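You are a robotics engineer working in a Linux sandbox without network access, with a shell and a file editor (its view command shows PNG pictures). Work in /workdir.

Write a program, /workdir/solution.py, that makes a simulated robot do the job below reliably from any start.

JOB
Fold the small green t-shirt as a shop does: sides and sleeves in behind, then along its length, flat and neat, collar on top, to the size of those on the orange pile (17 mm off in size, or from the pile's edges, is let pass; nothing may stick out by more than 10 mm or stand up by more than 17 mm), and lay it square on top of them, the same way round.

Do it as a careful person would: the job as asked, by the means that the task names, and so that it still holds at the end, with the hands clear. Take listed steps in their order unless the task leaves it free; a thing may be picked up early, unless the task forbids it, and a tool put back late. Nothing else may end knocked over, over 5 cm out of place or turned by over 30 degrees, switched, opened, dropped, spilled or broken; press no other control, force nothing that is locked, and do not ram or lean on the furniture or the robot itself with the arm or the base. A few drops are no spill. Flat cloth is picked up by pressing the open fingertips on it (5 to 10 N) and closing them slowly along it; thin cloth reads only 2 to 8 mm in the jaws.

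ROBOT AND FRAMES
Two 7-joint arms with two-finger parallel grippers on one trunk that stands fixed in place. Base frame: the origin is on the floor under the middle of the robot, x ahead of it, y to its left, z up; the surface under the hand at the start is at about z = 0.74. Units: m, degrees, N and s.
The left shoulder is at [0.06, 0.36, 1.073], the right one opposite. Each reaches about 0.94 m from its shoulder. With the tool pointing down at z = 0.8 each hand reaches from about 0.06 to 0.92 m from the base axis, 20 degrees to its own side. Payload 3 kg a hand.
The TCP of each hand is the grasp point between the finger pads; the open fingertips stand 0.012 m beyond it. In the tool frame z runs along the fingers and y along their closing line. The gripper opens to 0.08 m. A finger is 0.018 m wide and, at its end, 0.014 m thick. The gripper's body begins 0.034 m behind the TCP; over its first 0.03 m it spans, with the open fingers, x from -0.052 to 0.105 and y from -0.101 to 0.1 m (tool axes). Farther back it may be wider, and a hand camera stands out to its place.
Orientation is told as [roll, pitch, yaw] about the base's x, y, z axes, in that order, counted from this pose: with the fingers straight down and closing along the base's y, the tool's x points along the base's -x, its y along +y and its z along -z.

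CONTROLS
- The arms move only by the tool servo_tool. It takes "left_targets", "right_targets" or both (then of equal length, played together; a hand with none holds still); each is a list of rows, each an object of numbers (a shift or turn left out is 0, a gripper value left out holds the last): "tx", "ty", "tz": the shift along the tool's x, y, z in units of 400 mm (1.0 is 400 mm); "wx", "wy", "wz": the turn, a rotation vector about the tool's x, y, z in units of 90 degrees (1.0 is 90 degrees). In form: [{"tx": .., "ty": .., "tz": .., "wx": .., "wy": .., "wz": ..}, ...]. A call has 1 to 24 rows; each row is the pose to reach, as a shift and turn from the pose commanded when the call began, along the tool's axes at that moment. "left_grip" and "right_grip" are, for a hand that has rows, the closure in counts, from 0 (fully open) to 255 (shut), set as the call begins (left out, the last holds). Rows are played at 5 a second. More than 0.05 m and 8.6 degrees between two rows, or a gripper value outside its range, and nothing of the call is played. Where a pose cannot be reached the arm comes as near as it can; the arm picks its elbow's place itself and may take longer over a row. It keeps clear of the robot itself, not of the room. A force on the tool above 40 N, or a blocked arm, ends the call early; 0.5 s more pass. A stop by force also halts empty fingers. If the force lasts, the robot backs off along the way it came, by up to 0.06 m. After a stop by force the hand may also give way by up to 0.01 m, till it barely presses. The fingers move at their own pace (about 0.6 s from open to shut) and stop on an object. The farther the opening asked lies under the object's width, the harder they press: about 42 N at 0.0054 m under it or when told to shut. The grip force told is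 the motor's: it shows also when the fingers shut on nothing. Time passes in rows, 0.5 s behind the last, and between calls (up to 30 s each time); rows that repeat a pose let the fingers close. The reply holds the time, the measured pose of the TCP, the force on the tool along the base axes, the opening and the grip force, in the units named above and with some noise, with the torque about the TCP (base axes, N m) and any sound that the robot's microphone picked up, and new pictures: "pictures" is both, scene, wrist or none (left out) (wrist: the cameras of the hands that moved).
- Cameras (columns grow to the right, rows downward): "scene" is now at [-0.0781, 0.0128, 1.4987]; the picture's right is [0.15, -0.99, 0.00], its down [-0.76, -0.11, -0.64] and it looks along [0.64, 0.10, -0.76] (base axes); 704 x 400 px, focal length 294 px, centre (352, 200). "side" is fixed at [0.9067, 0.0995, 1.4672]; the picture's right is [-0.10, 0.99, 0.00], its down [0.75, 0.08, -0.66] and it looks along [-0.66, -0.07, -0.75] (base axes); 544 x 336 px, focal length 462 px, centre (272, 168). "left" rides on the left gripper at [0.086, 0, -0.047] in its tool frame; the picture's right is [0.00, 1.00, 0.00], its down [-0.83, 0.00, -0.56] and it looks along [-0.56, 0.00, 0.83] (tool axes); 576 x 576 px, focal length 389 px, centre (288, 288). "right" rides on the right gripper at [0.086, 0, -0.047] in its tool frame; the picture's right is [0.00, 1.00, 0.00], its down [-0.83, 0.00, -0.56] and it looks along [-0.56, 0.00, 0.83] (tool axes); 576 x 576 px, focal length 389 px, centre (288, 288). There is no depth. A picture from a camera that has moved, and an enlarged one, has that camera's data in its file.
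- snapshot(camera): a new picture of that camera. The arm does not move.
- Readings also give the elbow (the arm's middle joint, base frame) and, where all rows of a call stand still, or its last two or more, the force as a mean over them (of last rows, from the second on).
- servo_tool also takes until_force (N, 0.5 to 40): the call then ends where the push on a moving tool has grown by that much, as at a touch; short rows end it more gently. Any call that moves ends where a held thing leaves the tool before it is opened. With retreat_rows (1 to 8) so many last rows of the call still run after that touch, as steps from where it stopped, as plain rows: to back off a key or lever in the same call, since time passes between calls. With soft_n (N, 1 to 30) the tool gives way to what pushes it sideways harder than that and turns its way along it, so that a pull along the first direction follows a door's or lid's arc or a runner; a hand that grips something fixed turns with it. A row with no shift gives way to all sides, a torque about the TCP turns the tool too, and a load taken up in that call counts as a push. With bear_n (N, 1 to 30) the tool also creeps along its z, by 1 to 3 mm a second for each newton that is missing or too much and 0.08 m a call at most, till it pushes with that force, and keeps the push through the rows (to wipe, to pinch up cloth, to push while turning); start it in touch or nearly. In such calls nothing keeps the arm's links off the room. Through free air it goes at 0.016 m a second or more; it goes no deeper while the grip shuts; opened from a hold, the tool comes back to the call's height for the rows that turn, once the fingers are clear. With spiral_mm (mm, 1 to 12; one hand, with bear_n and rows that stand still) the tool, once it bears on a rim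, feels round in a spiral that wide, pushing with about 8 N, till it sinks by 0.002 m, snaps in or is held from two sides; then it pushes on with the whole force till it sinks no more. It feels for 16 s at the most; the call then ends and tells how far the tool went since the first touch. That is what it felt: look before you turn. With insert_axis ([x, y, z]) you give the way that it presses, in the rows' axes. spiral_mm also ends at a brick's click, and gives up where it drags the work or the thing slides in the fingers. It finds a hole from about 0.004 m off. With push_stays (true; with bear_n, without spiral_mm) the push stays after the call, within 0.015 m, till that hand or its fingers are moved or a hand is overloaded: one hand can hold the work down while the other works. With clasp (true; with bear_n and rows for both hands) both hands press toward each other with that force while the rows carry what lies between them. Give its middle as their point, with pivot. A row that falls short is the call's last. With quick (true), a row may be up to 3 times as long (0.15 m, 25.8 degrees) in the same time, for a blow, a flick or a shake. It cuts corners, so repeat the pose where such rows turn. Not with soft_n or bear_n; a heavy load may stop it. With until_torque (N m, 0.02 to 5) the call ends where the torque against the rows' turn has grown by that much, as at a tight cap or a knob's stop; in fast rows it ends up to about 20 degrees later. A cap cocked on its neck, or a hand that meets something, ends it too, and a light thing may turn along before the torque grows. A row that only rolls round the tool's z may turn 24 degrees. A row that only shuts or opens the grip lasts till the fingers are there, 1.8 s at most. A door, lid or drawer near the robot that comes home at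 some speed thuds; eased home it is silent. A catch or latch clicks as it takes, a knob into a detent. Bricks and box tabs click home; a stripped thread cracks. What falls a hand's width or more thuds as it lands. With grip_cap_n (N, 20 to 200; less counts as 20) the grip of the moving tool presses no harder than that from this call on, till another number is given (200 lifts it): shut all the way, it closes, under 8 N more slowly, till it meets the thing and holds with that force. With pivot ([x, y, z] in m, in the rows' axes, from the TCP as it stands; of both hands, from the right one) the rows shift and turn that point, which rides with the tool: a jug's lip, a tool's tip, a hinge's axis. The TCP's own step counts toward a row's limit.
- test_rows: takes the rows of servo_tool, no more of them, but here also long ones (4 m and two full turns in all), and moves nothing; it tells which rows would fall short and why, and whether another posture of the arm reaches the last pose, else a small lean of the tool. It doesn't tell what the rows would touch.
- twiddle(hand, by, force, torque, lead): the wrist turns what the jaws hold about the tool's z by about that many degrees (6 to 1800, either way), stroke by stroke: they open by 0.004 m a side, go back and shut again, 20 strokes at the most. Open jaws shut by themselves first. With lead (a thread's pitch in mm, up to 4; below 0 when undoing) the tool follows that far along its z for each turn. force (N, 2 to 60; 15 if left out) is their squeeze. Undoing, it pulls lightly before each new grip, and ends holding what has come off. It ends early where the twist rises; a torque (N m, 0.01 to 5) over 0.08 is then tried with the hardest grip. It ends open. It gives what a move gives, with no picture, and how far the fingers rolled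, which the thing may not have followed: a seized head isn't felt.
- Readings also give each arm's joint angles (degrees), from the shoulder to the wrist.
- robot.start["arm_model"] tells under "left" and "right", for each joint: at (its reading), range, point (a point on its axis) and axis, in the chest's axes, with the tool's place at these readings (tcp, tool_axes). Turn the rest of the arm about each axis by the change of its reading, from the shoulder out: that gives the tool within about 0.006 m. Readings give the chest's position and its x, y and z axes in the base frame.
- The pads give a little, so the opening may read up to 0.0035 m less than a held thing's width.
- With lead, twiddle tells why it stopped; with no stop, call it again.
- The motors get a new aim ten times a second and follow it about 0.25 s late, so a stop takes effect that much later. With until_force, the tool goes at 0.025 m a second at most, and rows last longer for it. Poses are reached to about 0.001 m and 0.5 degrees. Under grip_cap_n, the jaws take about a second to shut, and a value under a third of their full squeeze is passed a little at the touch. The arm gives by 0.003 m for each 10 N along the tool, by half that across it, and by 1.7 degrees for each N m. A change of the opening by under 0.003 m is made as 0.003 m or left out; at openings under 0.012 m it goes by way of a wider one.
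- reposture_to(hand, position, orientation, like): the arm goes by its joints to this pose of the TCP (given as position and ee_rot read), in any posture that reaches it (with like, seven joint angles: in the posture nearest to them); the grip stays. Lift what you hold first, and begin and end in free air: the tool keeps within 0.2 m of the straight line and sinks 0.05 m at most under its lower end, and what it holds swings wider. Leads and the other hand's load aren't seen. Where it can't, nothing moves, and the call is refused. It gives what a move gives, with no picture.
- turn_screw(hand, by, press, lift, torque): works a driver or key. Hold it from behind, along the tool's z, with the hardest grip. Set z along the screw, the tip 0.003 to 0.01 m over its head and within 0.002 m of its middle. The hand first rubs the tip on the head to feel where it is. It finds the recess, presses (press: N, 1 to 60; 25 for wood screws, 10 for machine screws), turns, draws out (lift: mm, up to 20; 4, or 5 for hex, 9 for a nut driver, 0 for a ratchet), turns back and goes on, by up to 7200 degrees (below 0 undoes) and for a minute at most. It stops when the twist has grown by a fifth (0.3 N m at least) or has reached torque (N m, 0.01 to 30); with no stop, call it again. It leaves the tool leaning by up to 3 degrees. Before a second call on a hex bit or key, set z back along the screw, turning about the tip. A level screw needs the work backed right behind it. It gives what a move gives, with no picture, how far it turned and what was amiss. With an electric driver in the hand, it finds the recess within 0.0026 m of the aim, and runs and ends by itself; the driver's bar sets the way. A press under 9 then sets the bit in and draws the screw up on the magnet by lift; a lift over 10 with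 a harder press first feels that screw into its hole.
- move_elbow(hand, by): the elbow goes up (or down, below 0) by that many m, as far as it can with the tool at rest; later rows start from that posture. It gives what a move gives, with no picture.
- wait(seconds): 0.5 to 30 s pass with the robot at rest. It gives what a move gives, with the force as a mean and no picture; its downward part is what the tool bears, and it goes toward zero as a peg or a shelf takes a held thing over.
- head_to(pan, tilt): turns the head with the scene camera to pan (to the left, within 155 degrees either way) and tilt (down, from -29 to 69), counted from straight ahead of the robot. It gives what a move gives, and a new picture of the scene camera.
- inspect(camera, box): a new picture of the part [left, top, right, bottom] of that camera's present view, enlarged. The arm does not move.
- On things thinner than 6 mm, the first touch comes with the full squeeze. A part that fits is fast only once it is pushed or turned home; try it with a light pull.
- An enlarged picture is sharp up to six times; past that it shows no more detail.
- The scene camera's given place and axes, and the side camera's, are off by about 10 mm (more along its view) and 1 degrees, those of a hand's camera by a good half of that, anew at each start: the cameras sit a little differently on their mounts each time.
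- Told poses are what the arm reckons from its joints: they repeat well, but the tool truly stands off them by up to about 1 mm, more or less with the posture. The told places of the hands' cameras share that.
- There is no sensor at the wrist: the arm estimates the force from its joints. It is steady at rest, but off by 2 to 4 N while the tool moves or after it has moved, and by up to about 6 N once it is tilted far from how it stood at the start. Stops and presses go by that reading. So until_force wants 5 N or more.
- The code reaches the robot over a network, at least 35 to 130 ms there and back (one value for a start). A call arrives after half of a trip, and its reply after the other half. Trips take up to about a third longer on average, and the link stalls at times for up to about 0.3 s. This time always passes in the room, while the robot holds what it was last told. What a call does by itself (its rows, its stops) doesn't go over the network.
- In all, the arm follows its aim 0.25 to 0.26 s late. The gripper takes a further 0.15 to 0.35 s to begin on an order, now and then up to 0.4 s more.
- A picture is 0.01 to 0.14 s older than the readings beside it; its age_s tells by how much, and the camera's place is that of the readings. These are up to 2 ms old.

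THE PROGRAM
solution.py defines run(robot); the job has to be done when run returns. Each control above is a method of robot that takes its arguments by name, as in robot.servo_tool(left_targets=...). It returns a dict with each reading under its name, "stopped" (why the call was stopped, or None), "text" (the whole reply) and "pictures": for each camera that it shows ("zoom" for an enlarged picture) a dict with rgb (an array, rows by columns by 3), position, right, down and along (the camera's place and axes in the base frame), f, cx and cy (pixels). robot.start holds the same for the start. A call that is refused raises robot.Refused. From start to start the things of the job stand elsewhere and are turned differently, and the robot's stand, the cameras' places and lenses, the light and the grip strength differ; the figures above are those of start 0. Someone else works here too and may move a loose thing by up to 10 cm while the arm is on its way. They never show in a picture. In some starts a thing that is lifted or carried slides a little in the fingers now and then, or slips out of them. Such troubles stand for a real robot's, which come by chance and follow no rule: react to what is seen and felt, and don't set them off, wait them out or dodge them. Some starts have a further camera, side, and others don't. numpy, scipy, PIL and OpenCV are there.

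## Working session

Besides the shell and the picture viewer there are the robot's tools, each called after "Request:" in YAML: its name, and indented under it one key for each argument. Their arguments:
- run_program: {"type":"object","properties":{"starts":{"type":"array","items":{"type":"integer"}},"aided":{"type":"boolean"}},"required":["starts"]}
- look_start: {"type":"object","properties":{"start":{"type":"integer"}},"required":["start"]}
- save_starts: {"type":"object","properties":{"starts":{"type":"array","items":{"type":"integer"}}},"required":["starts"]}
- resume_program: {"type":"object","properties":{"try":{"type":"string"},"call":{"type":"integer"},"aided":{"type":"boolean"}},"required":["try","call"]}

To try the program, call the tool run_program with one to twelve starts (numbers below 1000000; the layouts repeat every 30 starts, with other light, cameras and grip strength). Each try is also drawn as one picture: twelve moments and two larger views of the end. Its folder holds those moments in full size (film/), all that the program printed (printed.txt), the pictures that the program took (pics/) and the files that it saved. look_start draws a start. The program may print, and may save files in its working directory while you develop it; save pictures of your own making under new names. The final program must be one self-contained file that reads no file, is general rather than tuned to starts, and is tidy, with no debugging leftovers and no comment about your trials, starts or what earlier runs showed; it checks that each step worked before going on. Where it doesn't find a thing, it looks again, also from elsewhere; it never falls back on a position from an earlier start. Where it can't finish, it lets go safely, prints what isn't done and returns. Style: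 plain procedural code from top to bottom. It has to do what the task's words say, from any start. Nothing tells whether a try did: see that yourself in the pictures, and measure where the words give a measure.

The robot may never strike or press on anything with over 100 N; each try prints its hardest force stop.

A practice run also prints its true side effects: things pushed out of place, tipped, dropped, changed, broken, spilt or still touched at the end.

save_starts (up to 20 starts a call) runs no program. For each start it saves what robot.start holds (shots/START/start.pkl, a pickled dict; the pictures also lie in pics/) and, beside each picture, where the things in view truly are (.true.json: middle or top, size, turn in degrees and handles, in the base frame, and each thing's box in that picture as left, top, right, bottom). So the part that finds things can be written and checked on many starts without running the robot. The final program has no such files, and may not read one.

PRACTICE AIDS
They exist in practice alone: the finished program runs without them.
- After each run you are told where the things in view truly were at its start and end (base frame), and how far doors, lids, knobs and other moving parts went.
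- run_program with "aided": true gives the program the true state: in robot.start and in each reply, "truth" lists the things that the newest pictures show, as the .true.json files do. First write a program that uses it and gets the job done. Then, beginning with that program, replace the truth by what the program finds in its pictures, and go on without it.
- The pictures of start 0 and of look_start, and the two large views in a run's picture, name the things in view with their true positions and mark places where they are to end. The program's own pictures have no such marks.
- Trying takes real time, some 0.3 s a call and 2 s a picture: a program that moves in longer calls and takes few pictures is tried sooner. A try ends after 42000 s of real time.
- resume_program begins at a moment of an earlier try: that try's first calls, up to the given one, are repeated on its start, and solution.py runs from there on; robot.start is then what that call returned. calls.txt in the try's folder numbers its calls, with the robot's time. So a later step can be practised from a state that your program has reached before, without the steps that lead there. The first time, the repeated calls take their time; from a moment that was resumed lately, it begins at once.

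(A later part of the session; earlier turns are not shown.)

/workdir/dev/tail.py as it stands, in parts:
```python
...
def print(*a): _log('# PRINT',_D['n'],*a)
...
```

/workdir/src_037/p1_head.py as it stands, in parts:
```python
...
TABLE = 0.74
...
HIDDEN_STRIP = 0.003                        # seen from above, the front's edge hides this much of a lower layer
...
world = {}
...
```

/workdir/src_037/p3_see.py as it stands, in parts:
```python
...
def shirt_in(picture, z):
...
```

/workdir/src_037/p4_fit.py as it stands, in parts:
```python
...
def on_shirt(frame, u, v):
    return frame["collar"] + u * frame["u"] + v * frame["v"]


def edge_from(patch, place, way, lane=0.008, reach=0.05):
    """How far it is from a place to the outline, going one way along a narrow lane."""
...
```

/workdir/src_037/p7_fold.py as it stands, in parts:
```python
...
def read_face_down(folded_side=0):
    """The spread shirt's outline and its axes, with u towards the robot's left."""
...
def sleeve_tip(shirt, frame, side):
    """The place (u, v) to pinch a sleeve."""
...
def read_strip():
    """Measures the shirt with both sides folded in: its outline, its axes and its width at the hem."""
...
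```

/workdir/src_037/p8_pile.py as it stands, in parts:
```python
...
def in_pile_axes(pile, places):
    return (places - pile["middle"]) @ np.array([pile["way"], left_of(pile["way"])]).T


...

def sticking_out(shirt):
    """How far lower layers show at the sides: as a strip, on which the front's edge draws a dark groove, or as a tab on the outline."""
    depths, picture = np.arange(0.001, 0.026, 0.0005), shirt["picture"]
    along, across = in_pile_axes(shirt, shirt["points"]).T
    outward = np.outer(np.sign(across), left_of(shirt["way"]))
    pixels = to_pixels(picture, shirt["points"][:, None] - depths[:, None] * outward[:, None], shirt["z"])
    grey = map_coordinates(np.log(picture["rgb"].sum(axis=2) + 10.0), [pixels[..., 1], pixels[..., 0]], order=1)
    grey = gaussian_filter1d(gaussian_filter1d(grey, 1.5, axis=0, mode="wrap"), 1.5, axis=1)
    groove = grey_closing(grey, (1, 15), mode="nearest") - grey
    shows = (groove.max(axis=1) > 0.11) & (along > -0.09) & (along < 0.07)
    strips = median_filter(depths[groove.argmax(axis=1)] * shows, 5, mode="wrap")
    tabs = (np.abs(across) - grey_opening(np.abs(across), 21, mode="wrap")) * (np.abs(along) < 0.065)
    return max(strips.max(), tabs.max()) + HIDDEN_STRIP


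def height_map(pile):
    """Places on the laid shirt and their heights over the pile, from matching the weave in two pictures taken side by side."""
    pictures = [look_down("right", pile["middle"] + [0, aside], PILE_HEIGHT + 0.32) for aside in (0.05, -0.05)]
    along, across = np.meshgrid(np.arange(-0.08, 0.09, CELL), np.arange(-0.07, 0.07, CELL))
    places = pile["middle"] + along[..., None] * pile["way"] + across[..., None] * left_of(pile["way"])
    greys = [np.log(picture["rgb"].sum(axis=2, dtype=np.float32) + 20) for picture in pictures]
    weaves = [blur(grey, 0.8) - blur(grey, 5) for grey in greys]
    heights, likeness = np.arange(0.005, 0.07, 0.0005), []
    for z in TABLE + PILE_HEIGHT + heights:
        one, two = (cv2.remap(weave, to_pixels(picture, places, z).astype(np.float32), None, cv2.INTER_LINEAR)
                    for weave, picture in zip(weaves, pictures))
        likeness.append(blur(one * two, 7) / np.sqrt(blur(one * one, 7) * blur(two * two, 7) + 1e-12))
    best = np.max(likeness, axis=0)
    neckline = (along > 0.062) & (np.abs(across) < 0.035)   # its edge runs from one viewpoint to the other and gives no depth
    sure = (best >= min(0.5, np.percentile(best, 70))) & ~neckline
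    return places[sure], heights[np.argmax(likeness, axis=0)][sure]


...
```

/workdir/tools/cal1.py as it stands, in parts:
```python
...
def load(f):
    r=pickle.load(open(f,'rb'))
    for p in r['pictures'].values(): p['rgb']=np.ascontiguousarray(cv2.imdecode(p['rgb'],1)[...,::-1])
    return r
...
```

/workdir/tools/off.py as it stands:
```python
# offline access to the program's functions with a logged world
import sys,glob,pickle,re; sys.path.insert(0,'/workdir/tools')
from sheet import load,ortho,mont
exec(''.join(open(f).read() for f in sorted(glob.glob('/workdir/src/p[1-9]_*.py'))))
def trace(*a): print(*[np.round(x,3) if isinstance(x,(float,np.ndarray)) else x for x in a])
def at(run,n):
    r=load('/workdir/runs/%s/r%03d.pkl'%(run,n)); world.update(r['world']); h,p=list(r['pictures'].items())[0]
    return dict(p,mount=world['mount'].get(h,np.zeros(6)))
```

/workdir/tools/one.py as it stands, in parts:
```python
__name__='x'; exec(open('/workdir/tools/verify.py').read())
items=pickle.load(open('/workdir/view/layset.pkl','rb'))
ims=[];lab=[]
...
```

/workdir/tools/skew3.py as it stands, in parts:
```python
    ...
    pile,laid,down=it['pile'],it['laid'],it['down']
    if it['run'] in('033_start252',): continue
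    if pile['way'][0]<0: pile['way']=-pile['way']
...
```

View /workdir/view/st.png

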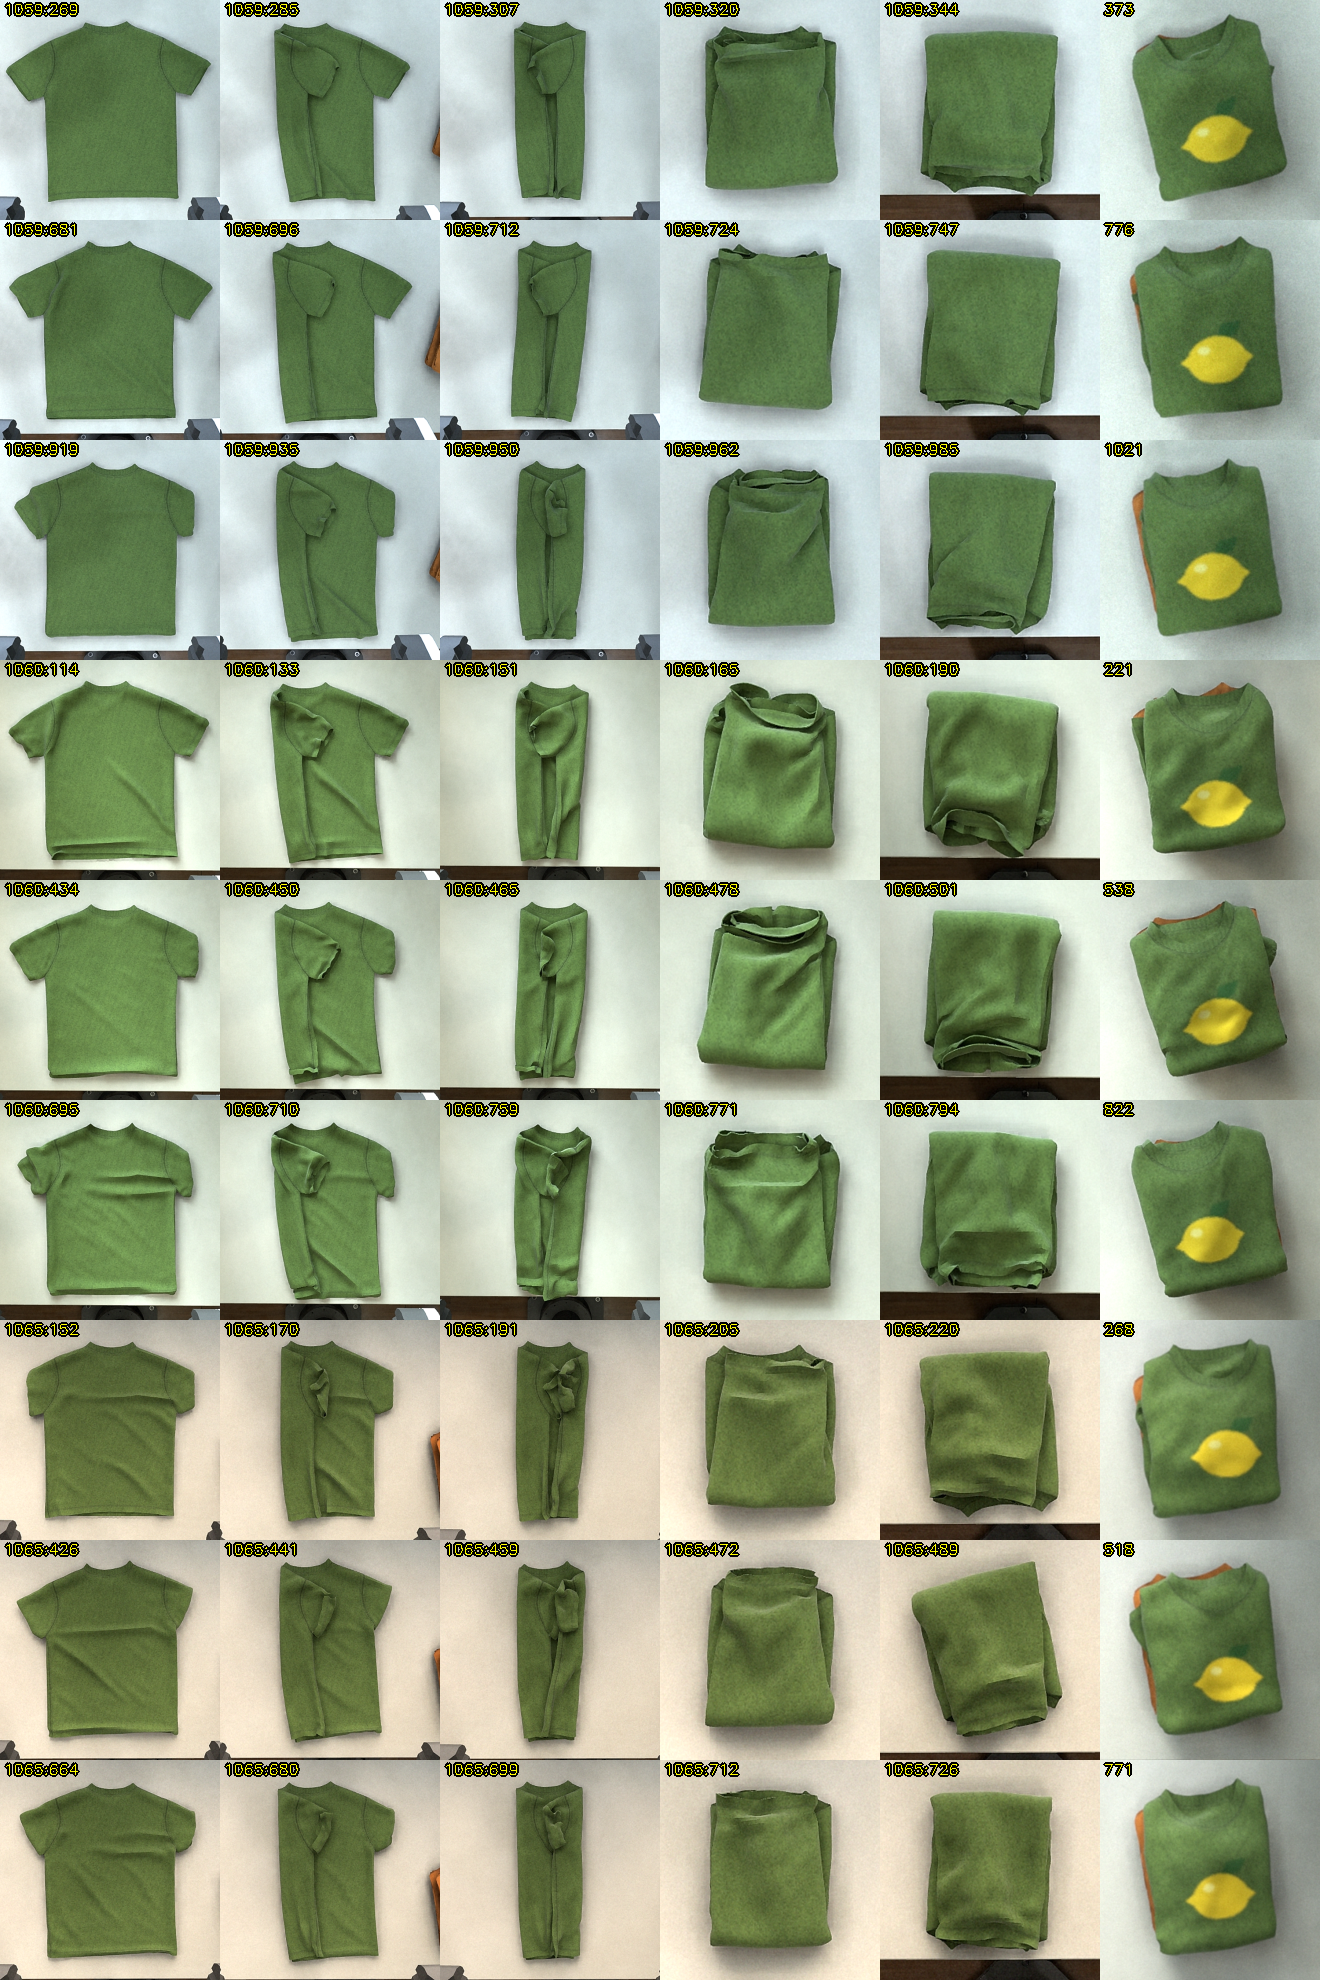

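View /workdir/view/st2.png

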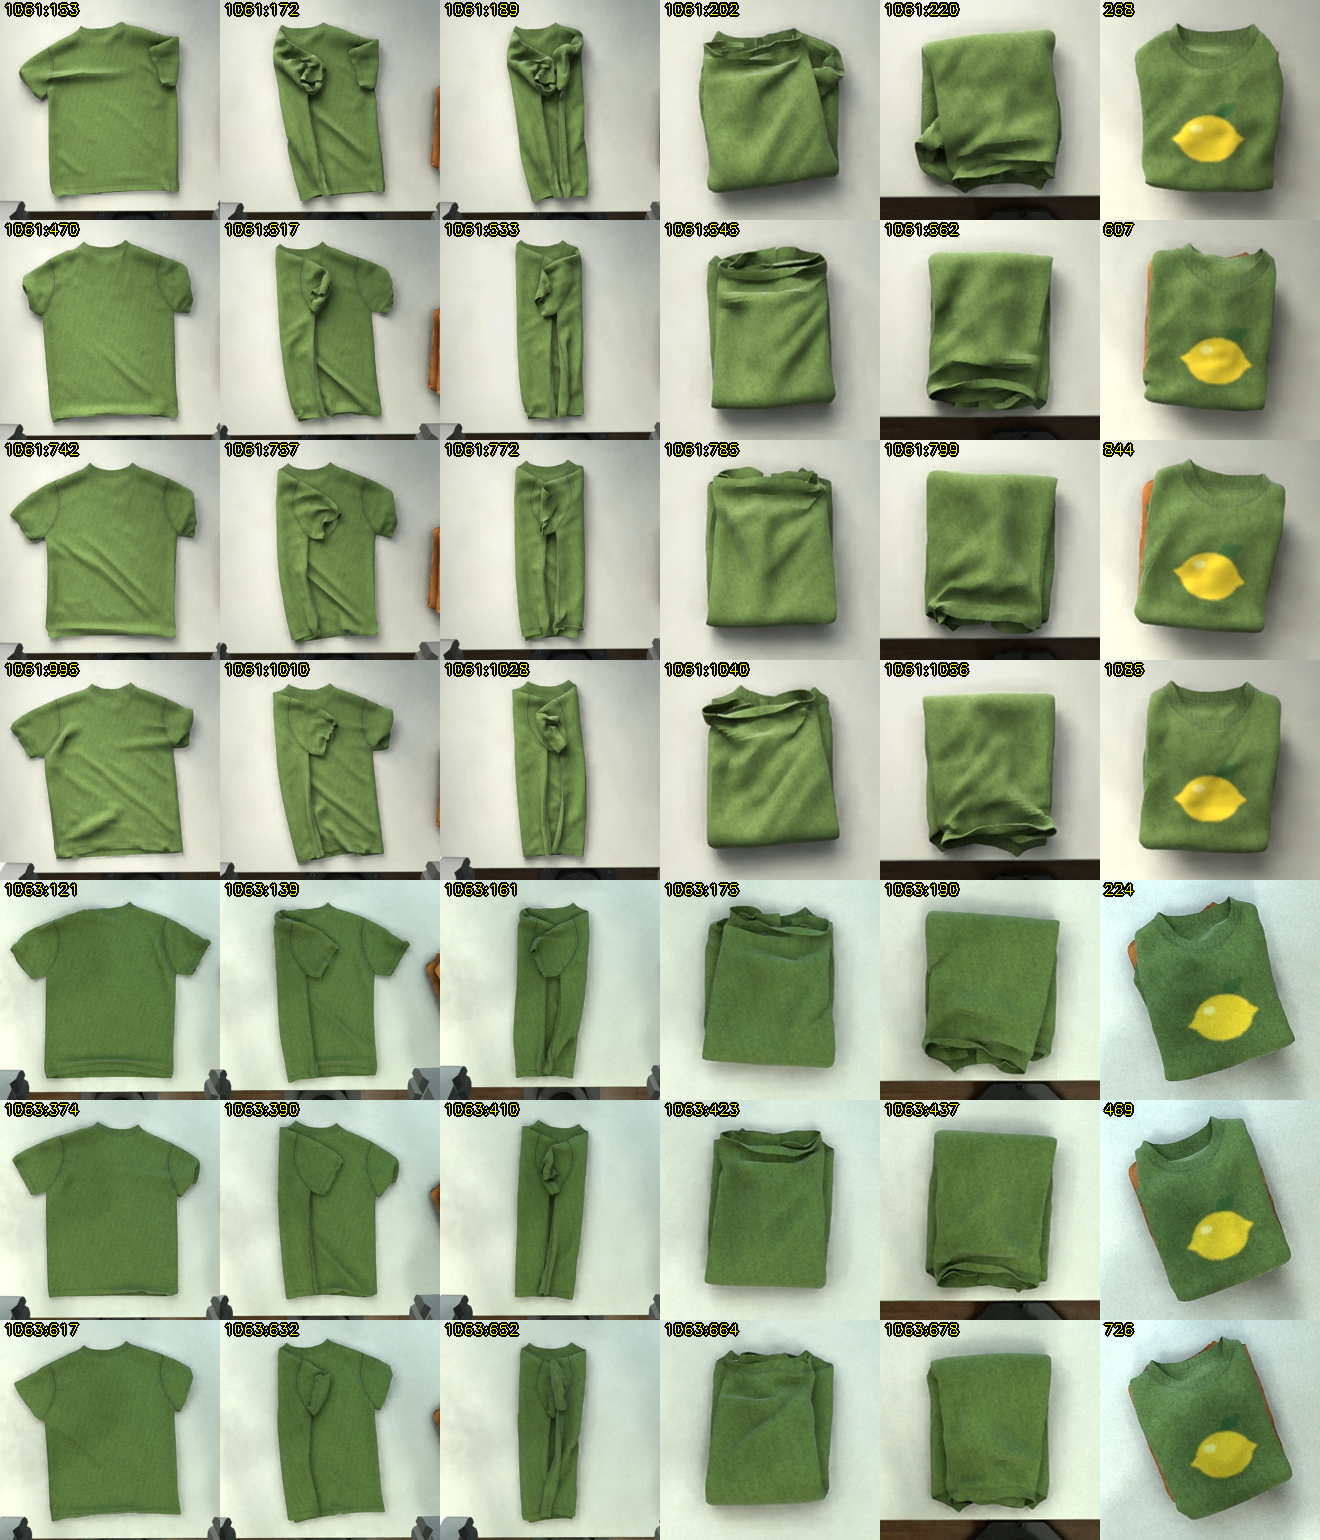

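```bash
cd /workdir && cat > tools/cuff2.py <<'E'
__name__='x'; exec(open('/workdir/tools/verify.py').read())
items={(i['run'],i['laid']['picture'].get('n')):i for i in pickle.load(open('/workdir/view/layset.pkl','rb'))}
def sides(q,a):
    m=np.abs(q[:,0]-a)<0.008; return np.array([np.median(q[m&(q[:,1]>0),1]),np.median(q[m&(q[:,1]<0),1])])*1e3
R=[];N=[]
for c in sorted(glob.glob('/workdir/view/cache_03*.pkl')):
    for _,L in sorted({L['stages'][0][0]['n']:L for L in pickle.load(open(c,'rb'))[::-1]}.items()):
        if len(L['stages'])<5 or int(L['run'][9:])%30==14: continue
        world.update(L['world']); world['allowed']=np.ones(3); it=items.get((L['run'],L['laid']['n']))
        try:
            find_shirt=lambda g,z=TABLE+0.005,h=0: shirt_in(P,z)
            P=L['stages'][0][0]; s,f=read_face_down(0); u1,v1=sleeve_tip(s,f,1)
            P=L['stages'][1][0]; s,f=read_face_down(1); u2,v2=sleeve_tip(s,f,-1)
            e1=[edge_from(s,on_shirt(f,0,v),f['u'],reach=0.15) for v in(0.06,0.12,0.22,0.39)]
            P=L['stages'][2][0]; s,f,hw=read_strip()
            w=[sum(edge_from(s,on_shirt(f,0,v),k*f['u'],reach=0.16) for k in(1,-1)) for v in(0.06,0.12,0.22,0.3,0.39)]
            pile,laid=it['pile'],it['laid']
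            if pile['way'][0]<0: pile['way']=-pile['way']; laid['way']=-laid['way']
            q=in_pile_axes(pile,laid['points']); s0,s1=sides(q,-0.075),sides(q,0.072)
            R.append([int(L['run'][:3])>36,*(np.array([u1,u2,*e1,*w])*1e3),np.ptp(s0),np.ptp(s1),s1.mean()-s0.mean(),sticking_out(laid)*1e3,np.ptp(q[:,0])*1e3,np.ptp(q[:,1])*1e3]); N.append(it['name'])
        except Exception as e: print(c,repr(e))
R=np.array(R); np.save('/workdir/view/C.npy',R); np.set_printoptions(precision=0,suppress=True,linewidth=200)
print('new u1 u2 | e1: .06 .12 .22 .39 | w: .06 .12 .22 .3 .39 | laid w0 w1 skew out L W')
for n,r in sorted(zip(N,R),key=lambda x:x[1][2]): print('%-10s'%n,r)
for a in(0,1):
  for b in(0,1):
    m=((R[:,1]<212)==a)&((R[:,2]<212)==b); print('tucked',a,b,m.sum(),R[m].mean(0),'\n      sd    ',R[m].std(0),'out>9:',(R[m,15]>9).mean().round(2))
E
timeout 570 python tools/cuff2.py
```

```text
new u1 u2 | e1: .06 .12 .22 .39 | w: .06 .12 .22 .3 .39 | laid w0 w1 skew out L W
1061:268   [  1. 204. 160.  82.  81.  77.  63. 185. 177. 167. 160. 149. 179. 191.   9.  10. 231. 203.]
1031:751   [  0. 220. 167.  91.  91.  85.  62. 165. 166. 164. 160. 149. 168. 174.  -1.   6. 227. 179.]
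1023:830   [  0. 205. 176.  75.  78.  81.  71. 160. 162. 163. 148. 138. 179. 167. -19.  16. 227. 193.]
1053:860   [  1. 190. 176.  68.  72.  76.  66. 163. 165. 167. 159. 145. 171. 165. -13.   6. 224. 182.]
1065:518   [  1. 211. 177.  74.  78.  82.  72. 166. 163. 160. 150. 133. 168. 172.  -4.  16. 219. 194.]
1025:754   [  0. 153. 179.  81.  80.  77.  64. 174. 170. 171. 159. 142. 176. 186.  -7.   5. 226. 194.]
1021:474   [  0. 208. 180.  79.  78.  78.  60. 170. 166. 169. 162. 147. 175. 181. -10.   6. 226. 191.]
1053:551   [  1. 191. 181.  75.  77.  79.  61. 169. 171. 171. 163. 145. 176. 179. -12.  10. 232. 197.]
1031:224   [  0. 214. 182.  90.  89.  83.  63. 182. 178. 172. 167. 148. 177. 192.   3.   6. 243. 194.]
1039:551   [  0. 196. 182.  83.  80.  77.  56. 169. 165. 167. 165. 155. 169. 177.  -7.   6. 240. 183.]
1031:492   [  0. 235. 182.  76.  77.  75.  55. 170. 167. 166. 160. 147. 174. 167.  -5.  14. 225. 185.]
1063:726   [  1. 207. 183.  76.  82.  88.  82. 160. 159. 150. 140. 134. 162. 164.   3.   6. 223. 171.]
1043:798   [  0. 216. 185.  81.  86.  90.  71. 165. 171. 176. 166. 152. 181. 192.   1.  24. 222. 195.]
1060:822   [  1. 210. 187. 100.  94.  92.  67. 183. 175. 171. 159. 147. 170. 184.  -4.   6. 221. 186.]
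1036:522   [  0. 209. 188.  83.  86.  84.  70. 162. 166. 165. 152. 141. 175. 189.  -8.  16. 226. 192.]
1059:1021  [  1. 219. 188.  88.  89.  87.  68. 162. 163. 164. 155. 137. 168. 163.  -9.   6. 224. 177.]
1065:268   [  1. 194. 188.  73.  75.  75.  65. 174. 172. 168. 159. 148. 175. 179. -14.  12. 232. 194.]
1038:520   [  0. 198. 189.  80.  82.  83.  67. 166. 167. 167. 161. 147. 179. 177.  -7.   6. 226. 187.]
1025:517   [  0. 199. 189.  69.  70.  75.  75. 160. 160. 156. 146. 143. 168. 170. -19.  26. 232. 204.]
1044:534   [  1. 157. 190.  86.  83.  79.  56. 171. 168. 168. 162. 133. 169. 198. -10.   9. 227. 199.]
1035:247   [  0. 183. 190.  71.  72.  74.  62. 172. 169. 170. 165. 151. 177. 182.   7.   9. 233. 193.]
1061:1085  [  1. 226. 190.  86.  87.  86.  63. 161. 164. 171. 168. 155. 176. 180.  -3.   6. 233. 185.]
1065:771   [  1. 196. 192.  78.  79.  78.  67. 161. 158. 158. 155. 143. 163. 162.  -8.   5. 226. 173.]
1063:469   [  1. 229. 194.  86.  87.  86.  71. 161. 163. 159. 153. 146. 168. 160.  -5.   6. 225. 171.]
1023:575   [  0. 217. 194.  89.  88.  84.  64. 156. 157. 157. 155. 148. 163. 158. -10.  20. 231. 184.]
1061:607   [  1. 190. 196.  73.  75.  75.  61. 160. 160. 161. 156. 150. 167. 168.  -3.   5. 222. 171.]
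1061:844   [  1. 230. 198.  79.  83.  84.  65. 167. 168. 171. 167. 155. 175. 179. -13.  28. 229. 193.]
1049:518   [  1. 206. 198.  65.  70.  76.  59. 162. 165. 166. 158. 148. 176. 170. -10.   7. 231. 185.]
1036:821   [  0. 213. 199.  79.  80.  79.  61. 164. 167. 168. 161. 142. 172. 171. -16.  10. 229. 190.]
1060:538   [  1. 229. 199.  78.  79.  81.  70. 164. 165. 164. 157. 147. 167. 173.   4.  18. 217. 192.]
1038:232   [  0. 229. 205.  70.  73.  74.  74. 160. 162. 159. 155. 141. 174. 188.   2.  12. 224. 193.]
1041:273   [  0. 227. 212.  71.  75.  77.  71. 165. 171. 170. 159. 136. 179. 182.  -3.   7. 235. 191.]
1020:225   [  0. 217. 216.  73.  77.  78.  64. 178. 177. 173. 160. 142. 186. 180.  -1.   6. 232. 189.]
1043:995   [  0. 228. 218.  88.  86.  82.  68. 178. 177. 170. 163. 148. 184. 183.  -3.  10. 227. 198.]
1048:274   [  1. 221. 220.  84.  85.  83.  63. 176. 177. 175. 172. 155. 181. 174.   2.   6. 228. 183.]
1037:498   [  0. 225. 220.  81.  81.  79.  63. 176. 179. 178. 164. 148. 181. 191.  -5.   5. 231. 193.]
1045:221   [  1. 227. 221.  78.  81.  81.  62. 175. 174. 172. 161. 141. 180. 175. -14.   6. 229. 192.]
1056:222   [  1. 216. 222.  80.  81.  79.  66. 171. 172. 167. 155. 137. 171. 179.   1.   6. 224. 184.]
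1066:220   [  1. 224. 223.  81.  80.  79.  69. 178. 172. 163. 155. 141. 173. 172.   6.   6. 228. 182.]
1024:225   [  0. 210. 224.  87.  84.  81.  64. 184. 177. 173. 162. 144. 185. 196.  -2.   7. 226. 198.]
1055:256   [  1. 233. 224.  77.  79.  80.  71. 170. 172. 165. 152. 142. 170. 176.  -3.   4. 224. 178.]
1028:521   [  0. 227. 224.  87.  87.  81.  65. 173. 173. 169. 160. 151. 179. 175.   4.   5. 236. 182.]
1059:373   [  1. 234. 225.  83.  82.  81.  60. 173. 170. 169. 166. 154. 175. 176.   5.  11. 233. 189.]
1033:224   [  0. 225. 225.  76.  79.  80.  73. 171. 173. 167. 155. 144. 181. 172.  -7.   5. 230. 187.]
1054:212   [  1. 226. 225.  88.  89.  90.  77. 172. 171. 167. 155. 141. 176. 169.   3.   6. 219. 180.]
1060:221   [  1. 221. 225.  90.  89.  89.  76. 176. 174. 166. 155. 146. 181. 185.  -9.  14. 226. 199.]
1063:224   [  1. 227. 225.  85.  83.  81.  70. 172. 172. 167. 160. 146. 178. 172. -15.  11. 230. 194.]
1025:257   [  0. 216. 225.  74.  74.  72.  60. 180. 179. 178. 166. 140. 186. 188.  -4.  11. 238. 203.]
1021:215   [  0. 226. 225.  83.  83.  82.  67. 175. 175. 172. 162. 146. 180. 185.  10.   6. 222. 195.]
1062:219   [  1. 230. 226.  83.  81.  79.  64. 174. 173. 168. 161. 150. 175. 173.  -8.   5. 222. 184.]
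1039:269   [  0. 228. 226.  86.  86.  81.  65. 169. 171. 172. 167. 158. 174. 184.  -5.   5. 238. 186.]
1047:226   [  1. 228. 226.  76.  76.  74.  64. 178. 175. 167. 158. 146. 180. 184.  -7.   5. 225. 189.]
1058:231   [  1. 222. 226.  85.  83.  80.  64. 174. 171. 164. 157. 138. 168. 181.   2.   6. 224. 182.]
1040:250   [  0. 228. 226.  79.  80.  78.  59. 176. 179. 177. 168. 148. 186. 181.  -5.   5. 236. 189.]
1044:234   [  1. 225. 226.  78.  80.  78.  64. 173. 175. 169. 160. 147. 180. 188.  -7.  14. 227. 195.]
1027:218   [  0. 225. 227.  82.  83.  80.  62. 179. 182. 175. 164. 147. 185. 189.  -3.   4. 230. 191.]
1053:228   [  1. 221. 227.  86.  85.  81.  57. 175. 175. 170. 160. 143. 179. 172. -11.   7. 219. 193.]
1026:243   [  0. 231. 227.  81.  81.  80.  68. 173. 173. 167. 155. 142. 178. 179.  -4.   6. 222. 183.]
1051:260   [  1. 227. 227.  82.  82.  81.  68. 175. 176. 169. 159. 147. 183. 184.   3.   4. 237. 187.]
1052:210   [  1. 222. 227.  93.  90.  85.  65. 178. 175. 171. 164. 144. 178. 176.  -6.   6. 228. 187.]
1043:234   [  0. 222. 228.  87.  86.  83.  67. 179. 178. 168. 156. 143. 180. 167. -15.  16. 222. 200.]
1046:254   [  1. 227. 228.  87.  88.  86.  76. 172. 173. 167. 157. 147. 175. 183.  -2.   5. 229. 185.]
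1059:776   [  1. 224. 228.  89.  85.  83.  74. 178. 171. 168. 164. 158. 176. 186. -13.  11. 239. 197.]
1037:236   [  0. 224. 228.  85.  84.  79.  62. 171. 171. 167. 161. 140. 182. 178. -11.   6. 236. 191.]
1050:216   [  1. 218. 228.  87.  84.  81.  60. 174. 174. 170. 161. 144. 180. 184.  -3.   7. 228. 191.]
1030:229   [  0. 219. 228.  89.  86.  84.  64. 178. 175. 169. 162. 149. 179. 186.  -1.   5. 232. 189.]
1036:237   [  0. 222. 228.  81.  79.  77.  64. 174. 172. 168. 151. 131. 187. 187.   5.  12. 226. 202.]
1028:234   [  0. 226. 229.  79.  79.  77.  62. 167. 168. 164. 157. 145. 179. 177.  -2.   6. 240. 182.]
1067:284   [  1. 226. 229.  88.  88.  87.  69. 173. 176. 170. 161. 142. 174. 163.  -9.   4. 227. 182.]
1042:244   [  0. 228. 229.  83.  83.  79.  65. 173. 172. 166. 162. 151. 177. 183.   1.   6. 229. 185.]
1022:238   [  0. 224. 230.  77.  79.  78.  62. 180. 180. 175. 170. 153. 180. 186.  -7.   6. 230. 193.]
1029:220   [  0. 225. 231.  89.  87.  84.  65. 173. 171. 166. 159. 144. 172. 176.   5.   9. 228. 186.]
1023:263   [  0. 230. 231.  77.  80.  81.  68. 166. 166. 162. 159. 152. 171. 181.  -1.  13. 225. 182.]
1032:228   [  0. 226. 232.  74.  75.  76.  61. 171. 172. 170. 166. 154. 180. 183.  -7.   5. 230. 190.]
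1057:421   [  1. 218. 233.  85.  83.  78.  58. 173. 171. 168. 163. 147. 172. 182.  -2.   5. 232. 182.]
tucked 0 0 42 [  0. 225. 226.  83.  83.  81.  65. 174. 174. 169. 161. 146. 178. 180.  -3.   7. 229. 189.] 
      sd     [0. 4. 4. 5. 4. 3. 5. 3. 3. 4. 5. 6. 5. 6. 6. 3. 5. 6.] out>9: 0.24
tucked 0 1 13 [  0. 223. 192.  82.  83.  82.  66. 165. 166. 166. 160. 146. 172. 175.  -4.  13. 228. 187.] 
      sd     [ 0.  7. 11.  7.  6.  5.  5.  6.  5.  5.  5.  6.  5. 11.  6.  8.  6.  7.] out>9: 0.54
tucked 1 0 1 [  0. 210. 224.  87.  84.  81.  64. 184. 177. 173. 162. 144. 185. 196.  -2.   7. 226. 198.] 
      sd     [0. 0. 0. 0. 0. 0. 0. 0. 0. 0. 0. 0. 0. 0. 0. 0. 0. 0.] out>9: 0.0
tucked 1 1 19 [  1. 195. 184.  77.  78.  79.  65. 168. 166. 165. 157. 144. 172. 177.  -7.  10. 228. 189.] 
      sd     [ 0. 16.  9.  8.  6.  5.  6.  7.  5.  6.  7.  6.  5. 10.  7.  5.  5.  9.] out>9: 0.42
```

```bash
cd /workdir && grep -H "^STRIP_SWAY\|^TAPER\|^SLEEVE_ALLOW\|^HEM_ALLOW" src*/p1_head.py | cut -c1-70; cat > tools/lr.py <<'E'
__name__='x'; exec(open('/workdir/tools/verify.py').read())
import inspect
src=open('/workdir/src/p8_pile.py').read(); i=src.index('def sticking_out'); j=src.index('def height_map')
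exec(src[i:j].replace('return max(strips.max(), tabs.max()) + HIDDEN_STRIP','return [np.maximum(strips,tabs)[across*k>0].max()+HIDDEN_STRIP for k in(1,-1)]'))
items=pickle.load(open('/workdir/view/layset.pkl','rb'))
from collections import defaultdict
D=defaultdict(list)
for it in items:
    s=it['laid']
    if s['way'][0]<0: s['way']=-s['way']
    if it['run']!='033_start252': D[it['run'][:3]].append(np.array(sticking_out(s))*1e3)
for k,v in D.items():
    v=np.array(v); print(k,len(v),'left',sorted(v[v[:,0]>7.5,0].round().astype(int).tolist()),'right',sorted(v[v[:,1]>7.5,1].round().astype(int).tolist()))
E
python tools/lr.py
```

```text
src/p1_head.py:TAPER = 0.036                               # the hem e
src/p1_head.py:SLEEVE_ALLOWANCE = (0.037, 0.051)           # cloth tak
src/p1_head.py:HEM_ALLOWANCE = 0.042                       # at a corn
src/p1_head.py:STRIP_SWAY = 0.002                          # the shoul
src_020/p1_head.py:TAPER = 0.016                               # the h
src_024/p1_head.py:TAPER = 0.022                               # the h
src_025/p1_head.py:TAPER = 0.034                               # the h
src_025/p1_head.py:SLEEVE_ALLOWANCE = (0.037, 0.051)           # cloth
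src_025/p1_head.py:HEM_ALLOWANCE = 0.042                       # at a 
src_026/p1_head.py:TAPER = 0.034                               # the h
src_026/p1_head.py:SLEEVE_ALLOWANCE = (0.037, 0.051)           # cloth
src_026/p1_head.py:HEM_ALLOWANCE = 0.042                       # at a 
src_027/p1_head.py:TAPER = 0.034                               # the h
src_027/p1_head.py:SLEEVE_ALLOWANCE = (0.037, 0.051)           # cloth
src_027/p1_head.py:HEM_ALLOWANCE = 0.042                       # at a 
src_030/p1_head.py:TAPER = 0.034                               # the h
src_030/p1_head.py:SLEEVE_ALLOWANCE = (0.037, 0.051)           # cloth
src_030/p1_head.py:HEM_ALLOWANCE = 0.042                       # at a 
src_031/p1_head.py:TAPER = 0.034                               # the h
src_031/p1_head.py:SLEEVE_ALLOWANCE = (0.037, 0.051)           # cloth
src_031/p1_head.py:HEM_ALLOWANCE = 0.042                       # at a 
src_033/p1_head.py:TAPER = 0.034                               # the h
src_033/p1_head.py:SLEEVE_ALLOWANCE = (0.037, 0.051)           # cloth
src_033/p1_head.py:HEM_ALLOWANCE = 0.042                       # at a 
src_033/p1_head.py:STRIP_SWAY = 0.006                          # the s
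src_035/p1_head.py:TAPER = 0.034                               # the h
src_035/p1_head.py:SLEEVE_ALLOWANCE = (0.037, 0.051)           # cloth
src_035/p1_head.py:HEM_ALLOWANCE = 0.042                       # at a 
src_035/p1_head.py:STRIP_SWAY = 0.002                          # the s
src_036/p1_head.py:TAPER = 0.034                               # the h
src_036/p1_head.py:SLEEVE_ALLOWANCE = (0.037, 0.051)           # cloth
src_036/p1_head.py:HEM_ALLOWANCE = 0.042                       # at a 
src_036/p1_head.py:STRIP_SWAY = 0.002                          # the s
src_037/p1_head.py:TAPER = 0.036                               # the h
src_037/p1_head.py:SLEEVE_ALLOWANCE = (0.037, 0.051)           # cloth
src_037/p1_head.py:HEM_ALLOWANCE = 0.042                       # at a 
src_037/p1_head.py:STRIP_SWAY = 0.002                          # the s
027 11 left [] right [8, 10, 11]
030 7 left [8] right [11, 23]
031 11 left [11] right []
032 1 left [] right [10]
033 10 left [9, 10, 12, 18] right []
035 20 left [11, 16, 20, 26] right [9, 13, 14]
036 22 left [10, 10, 12, 12, 16, 16, 24] right [8, 9, 9, 9]
037 15 left [10, 14] right [9]
038 23 left [10, 11, 11, 12, 14, 16, 28] right [11, 18]
```

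```bash
cd /workdir && ls && md5sum solution.py solution_037.py && cat final.sh && wc -l src/*.py && cat src/p1_head.py
```

```text
build.sh
dev
final.sh
pics
runs
shots
solution.py
solution_035.py
solution_036.py
solution_037.py
src
src_020
src_024
src_025
src_026
src_027
src_030
src_031
src_033
src_035
src_036
src_037
start0
tools
view
6df89fd3eb264378a504002f54c339ed  solution.py
6df89fd3eb264378a504002f54c339ed  solution_037.py
#!/bin/bash
cd /workdir; cat src/p[1-9]_*.py | grep -v -E '^\s*trace\(' > solution.py; python tools/unused.py; python -c "import ast;ast.parse(open('solution.py').read())"; grep -n -i -E 'trace|truth|debug|open\(|start[0-9]|layout|trial' solution.py; wc solution.py; md5sum solution.py; date
  108 src/p1_head.py
  186 src/p2_move.py
  186 src/p3_see.py
   66 src/p4_fit.py
  147 src/p5_grip.py
  245 src/p6_spread.py
  138 src/p7_fold.py
  246 src/p8_pile.py
   77 src/p9_main.py
 1399 total
"""Fold the green t-shirt as a shop does and lay it on the orange pile.

The shirt is spread out face down, its sides and sleeves are folded in and its hem is folded up.
Both hands then take the packet by its fold and lay it, front up, on the pile. A pile that the left
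hand cannot reach is slid nearer for that and slid back afterwards.

A pose is [x, y, z, yaw, lean x, lean y]; the lean tells where the fingers point, in degrees from
straight down. Places on the shirt are (u, v): u across it, v from the collar towards the hem.
"""
from contextlib import suppress
from itertools import product

import cv2
import numpy as np
from scipy.ndimage import gaussian_filter1d, grey_closing, grey_opening, map_coordinates, median_filter
from scipy.optimize import least_squares
from scipy.spatial import cKDTree
from scipy.spatial.transform import Rotation

HANDS = ("left", "right")
SIDE = {"left": 1, "right": -1}
OTHER = {"left": "right", "right": "left"}
SHOULDER = {hand: np.array([0.06, 0.36 * SIDE[hand], 1.073]) for hand in HANDS}
PARK = {hand: np.array([0.40, 0.52 * SIDE[hand], 1.05, -60 * SIDE[hand], 0, 0]) for hand in HANDS}
PARK_JOINTS = [-25, -29, 0, 151, 0, 58, -85]
FINGERS_DOWN = np.diag([-1.0, 1.0, -1.0])
WRIST_NEAR, WRIST_FAR = 0.275, 0.685        # how far from its shoulder a wrist can be
CAMERA = np.array([0.086, 0.0, -0.047])     # a hand camera's place in the tool frame
CAMERA_LEAN = 34.0
BODY_CORNERS = np.array([[x, s * y, -0.034] for s in (1, -1)
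                         for x, y in ((-0.052, 0.02), (-0.032, 0.1), (0.032, 0.1), (0.105, 0.02))])
HAND_BALLS = np.array([[0, y, -0.066, 0.035] for y in (-0.07, -0.035, 0, 0.035, 0.07)]
                      + [[0.086, 0, -0.05, 0.025], [-0.035, 0, -0.05, 0.02],
                         [0, 0, -0.13, 0.048], [0, 0, -0.2, 0.05], [0, 0, -0.27, 0.05]])

TABLE = 0.74
TOUCH = TABLE + 0.012                       # the TCP's height with the fingertips on the table
PILE_HEIGHT = 0.042
PILE_RIM = 0.0045                           # the pile's rounded rim, which does not show from above
MAP_ORIGIN, MAP_SHAPE, CELL = np.array([0.1, -0.75]), (1100, 1500), 0.001

# One half of the flat shirt's outline, from the middle of the collar to the middle of the hem.
HALF_OUTLINE = np.array([[0, 0.013], [0.027, 0.009], [0.049, 0], [0.060, 0.012], [0.132, 0.043],
                         [0.245, 0.106], [0.196, 0.189], [0.158, 0.179], [0.153, 0.427], [0, 0.427]])
HALF_WIDTH, LENGTH = HALF_OUTLINE[-2]
SLEEVE_ROOM = 0.273                         # from the spread shirt's middle line to the pile

WIDTH_GAIN = 0.019                          # the packet grows this much wider when it is turned over
LENGTH_GAIN = 0.015                         # and this much longer
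TAPER = 0.036                               # the hem end is folded this much narrower, to hide it under the front
SLEEVE_ALLOWANCE = (0.037, 0.051)           # cloth taken up by a fold and its pinch: at the first and second sleeve,
HEM_ALLOWANCE = 0.042                       # at a corner of the hem
LENGTH_ALLOWANCE = 0.009                    # and in the fold across the length
STRIP_SWAY = 0.002                          # the shoulders shift this far to the right as the hem is lifted
FAR_SLACK = 0.007                           # at arm's length the packet comes out this much wider, shorter and farther right
RELEASE_INSET = 0.036                       # how far inside the laid shirt's fold the fingers open
HIDDEN_STRIP = 0.003                        # seen from above, the front's edge hides this much of a lower layer

FAULTS = ("is off the pile's size or edges", "sticks out", "stands up")
LIMITS = np.array([0.017, 0.010, 0.017])    # what the job lets pass
AIMS = np.array([0.014, 0.009, 0.015])      # what the first attempt is held to
ATTEMPTS = 6

world = {}


class Setback(Exception):
    """A step did not work; the hands let go and the job is taken up from what is seen."""


class FellShort(Setback):
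    """A hand did not get to where it was sent."""


class Missed(Setback):
    """A pinch did not work, and the cloth still lies as it did."""


# ---------------------------------------------------------------- plane geometry

def unit(vector):
    return np.asarray(vector, float) / max(np.linalg.norm(vector), 1e-9)


def heading(vector):
    return np.degrees(np.arctan2(vector[1], vector[0]))


def toward(degrees):
    return np.array([np.cos(np.radians(degrees)), np.sin(np.radians(degrees))])


def left_of(vector):
    return np.array([-vector[1], vector[0]])


def wrap(degrees, middle=0.0):
    return (degrees - middle + 180) % 360 - 180 + middle


def as_complex(points):
    return points[..., 0] + 1j * points[..., 1]


def as_points(numbers):
    return np.stack([np.real(numbers), np.imag(numbers)], axis=-1)
```

```bash
cd /workdir && cat src/p9_main.py && grep -n "STRIP_SWAY\|ATTEMPTS\|AIMS\|LIMITS" src/*.py
```

```text
# ---------------------------------------------------------------- the job

def persist(step, *arguments):
    """Does a step, and does it again from a new look where the fingers missed the cloth."""
    for _ in range(2):
        try:
            return step(*arguments)
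        except Missed as missed:
            print(f"Trying again: {missed}.")
            put_down_and_clear()
    return step(*arguments)


def clear_the_pile():
    """Takes the shirt away if it lies on the pile, and brings the pile to its place."""
    for _ in range(3):
        shirt = find_shirt(work_middle())
        if outside_pile(MAP_ORIGIN + np.argwhere(shirt["mask"]) * CELL).min() > 0:
            return return_pile(covered=False)
        take_to_middle(shirt)
    raise Setback("the shirt would not come off the pile")


def fold_and_lay():
    """One attempt, from however the shirt lies; gives the faults that it has on the pile."""
    spread_out()
    persist(fold_side, 1, False)
    persist(fold_side, -1, True)
    packet = read_packet(*persist(fold_length))
    insist(np.abs(packet["size"] + [LENGTH_GAIN, WIDTH_GAIN / 2] - world["pile"]["size"]).max() - 0.005, "is folded off the pile's size")
    packet = turn_packet(packet)
    fetch_pile(packet)
    persist(lambda: lay_on_pile(read_packet(packet["middle"], packet["way"]), world["pile"]))
    faults = finish_on(world["pile"])
    for kind, amount in enumerate(faults):
        insist(amount, FAULTS[kind], kind)
    return faults


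def run(robot):
    world.update(robot=robot, reading=robot.start, pile=None, touched=False, yaw=dict.fromkeys(HANDS, 0.0),
                 mount={hand: np.zeros(6) for hand in HANDS})
    try:
        find_table_edge()
        for hand in HANDS:
            calibrate(hand)
        world["home"] = find_pile()
    except Setback as setback:
        print(f"Not done: {setback}.")
        return put_down_and_clear()

    faults = None
    for attempt, allowed in enumerate([*np.linspace(AIMS, LIMITS, ATTEMPTS - 1), np.full(3, np.inf)]):
        world["allowed"] = allowed
        try:
            if attempt:
                persist(clear_the_pile)
            faults = fold_and_lay()
            break
        except Setback as setback:
            print(f"This attempt is given up: {setback}.")
            put_down_and_clear()

    try:
        if faults is None:
            print("Not done: the shirt is not folded and on the pile.")
            clear_the_pile()
        else:
            for fault, amount, limit in zip(FAULTS, faults, LIMITS):
                verdict = "Not done well" if amount > limit else "Within the limit"
                print(f"{verdict}: the shirt {fault} by {1000 * amount:.0f} mm.")
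            if not return_pile(covered=True):
                print("Not done well: the pile would not slide back to its place.")
            shirt_on(world["pile"])
    except Setback as setback:
        print(f"Not done: {setback}.")
    put_down_and_clear()
src/p1_head.py:54:STRIP_SWAY = 0.002                          # the shoulders shift this far to the right as the hem is lifted
src/p1_head.py:60:LIMITS = np.array([0.017, 0.010, 0.017])    # what the job lets pass
src/p1_head.py:61:AIMS = np.array([0.014, 0.009, 0.015])      # what the first attempt is held to
src/p1_head.py:62:ATTEMPTS = 6
src/p7_fold.py:101:    end = on_shirt(frame, -STRIP_SWAY, 2 * world["pile"]["size"][0] - hem + LENGTH_ALLOWANCE + far_slack()) + pull
src/p8_pile.py:223:        if heights[highest] < PILE_HEIGHT / 2 + AIMS[2]:
src/p9_main.py:53:    for attempt, allowed in enumerate([*np.linspace(AIMS, LIMITS, ATTEMPTS - 1), np.full(3, np.inf)]):
src/p9_main.py:69:            for fault, amount, limit in zip(FAULTS, faults, LIMITS):
```

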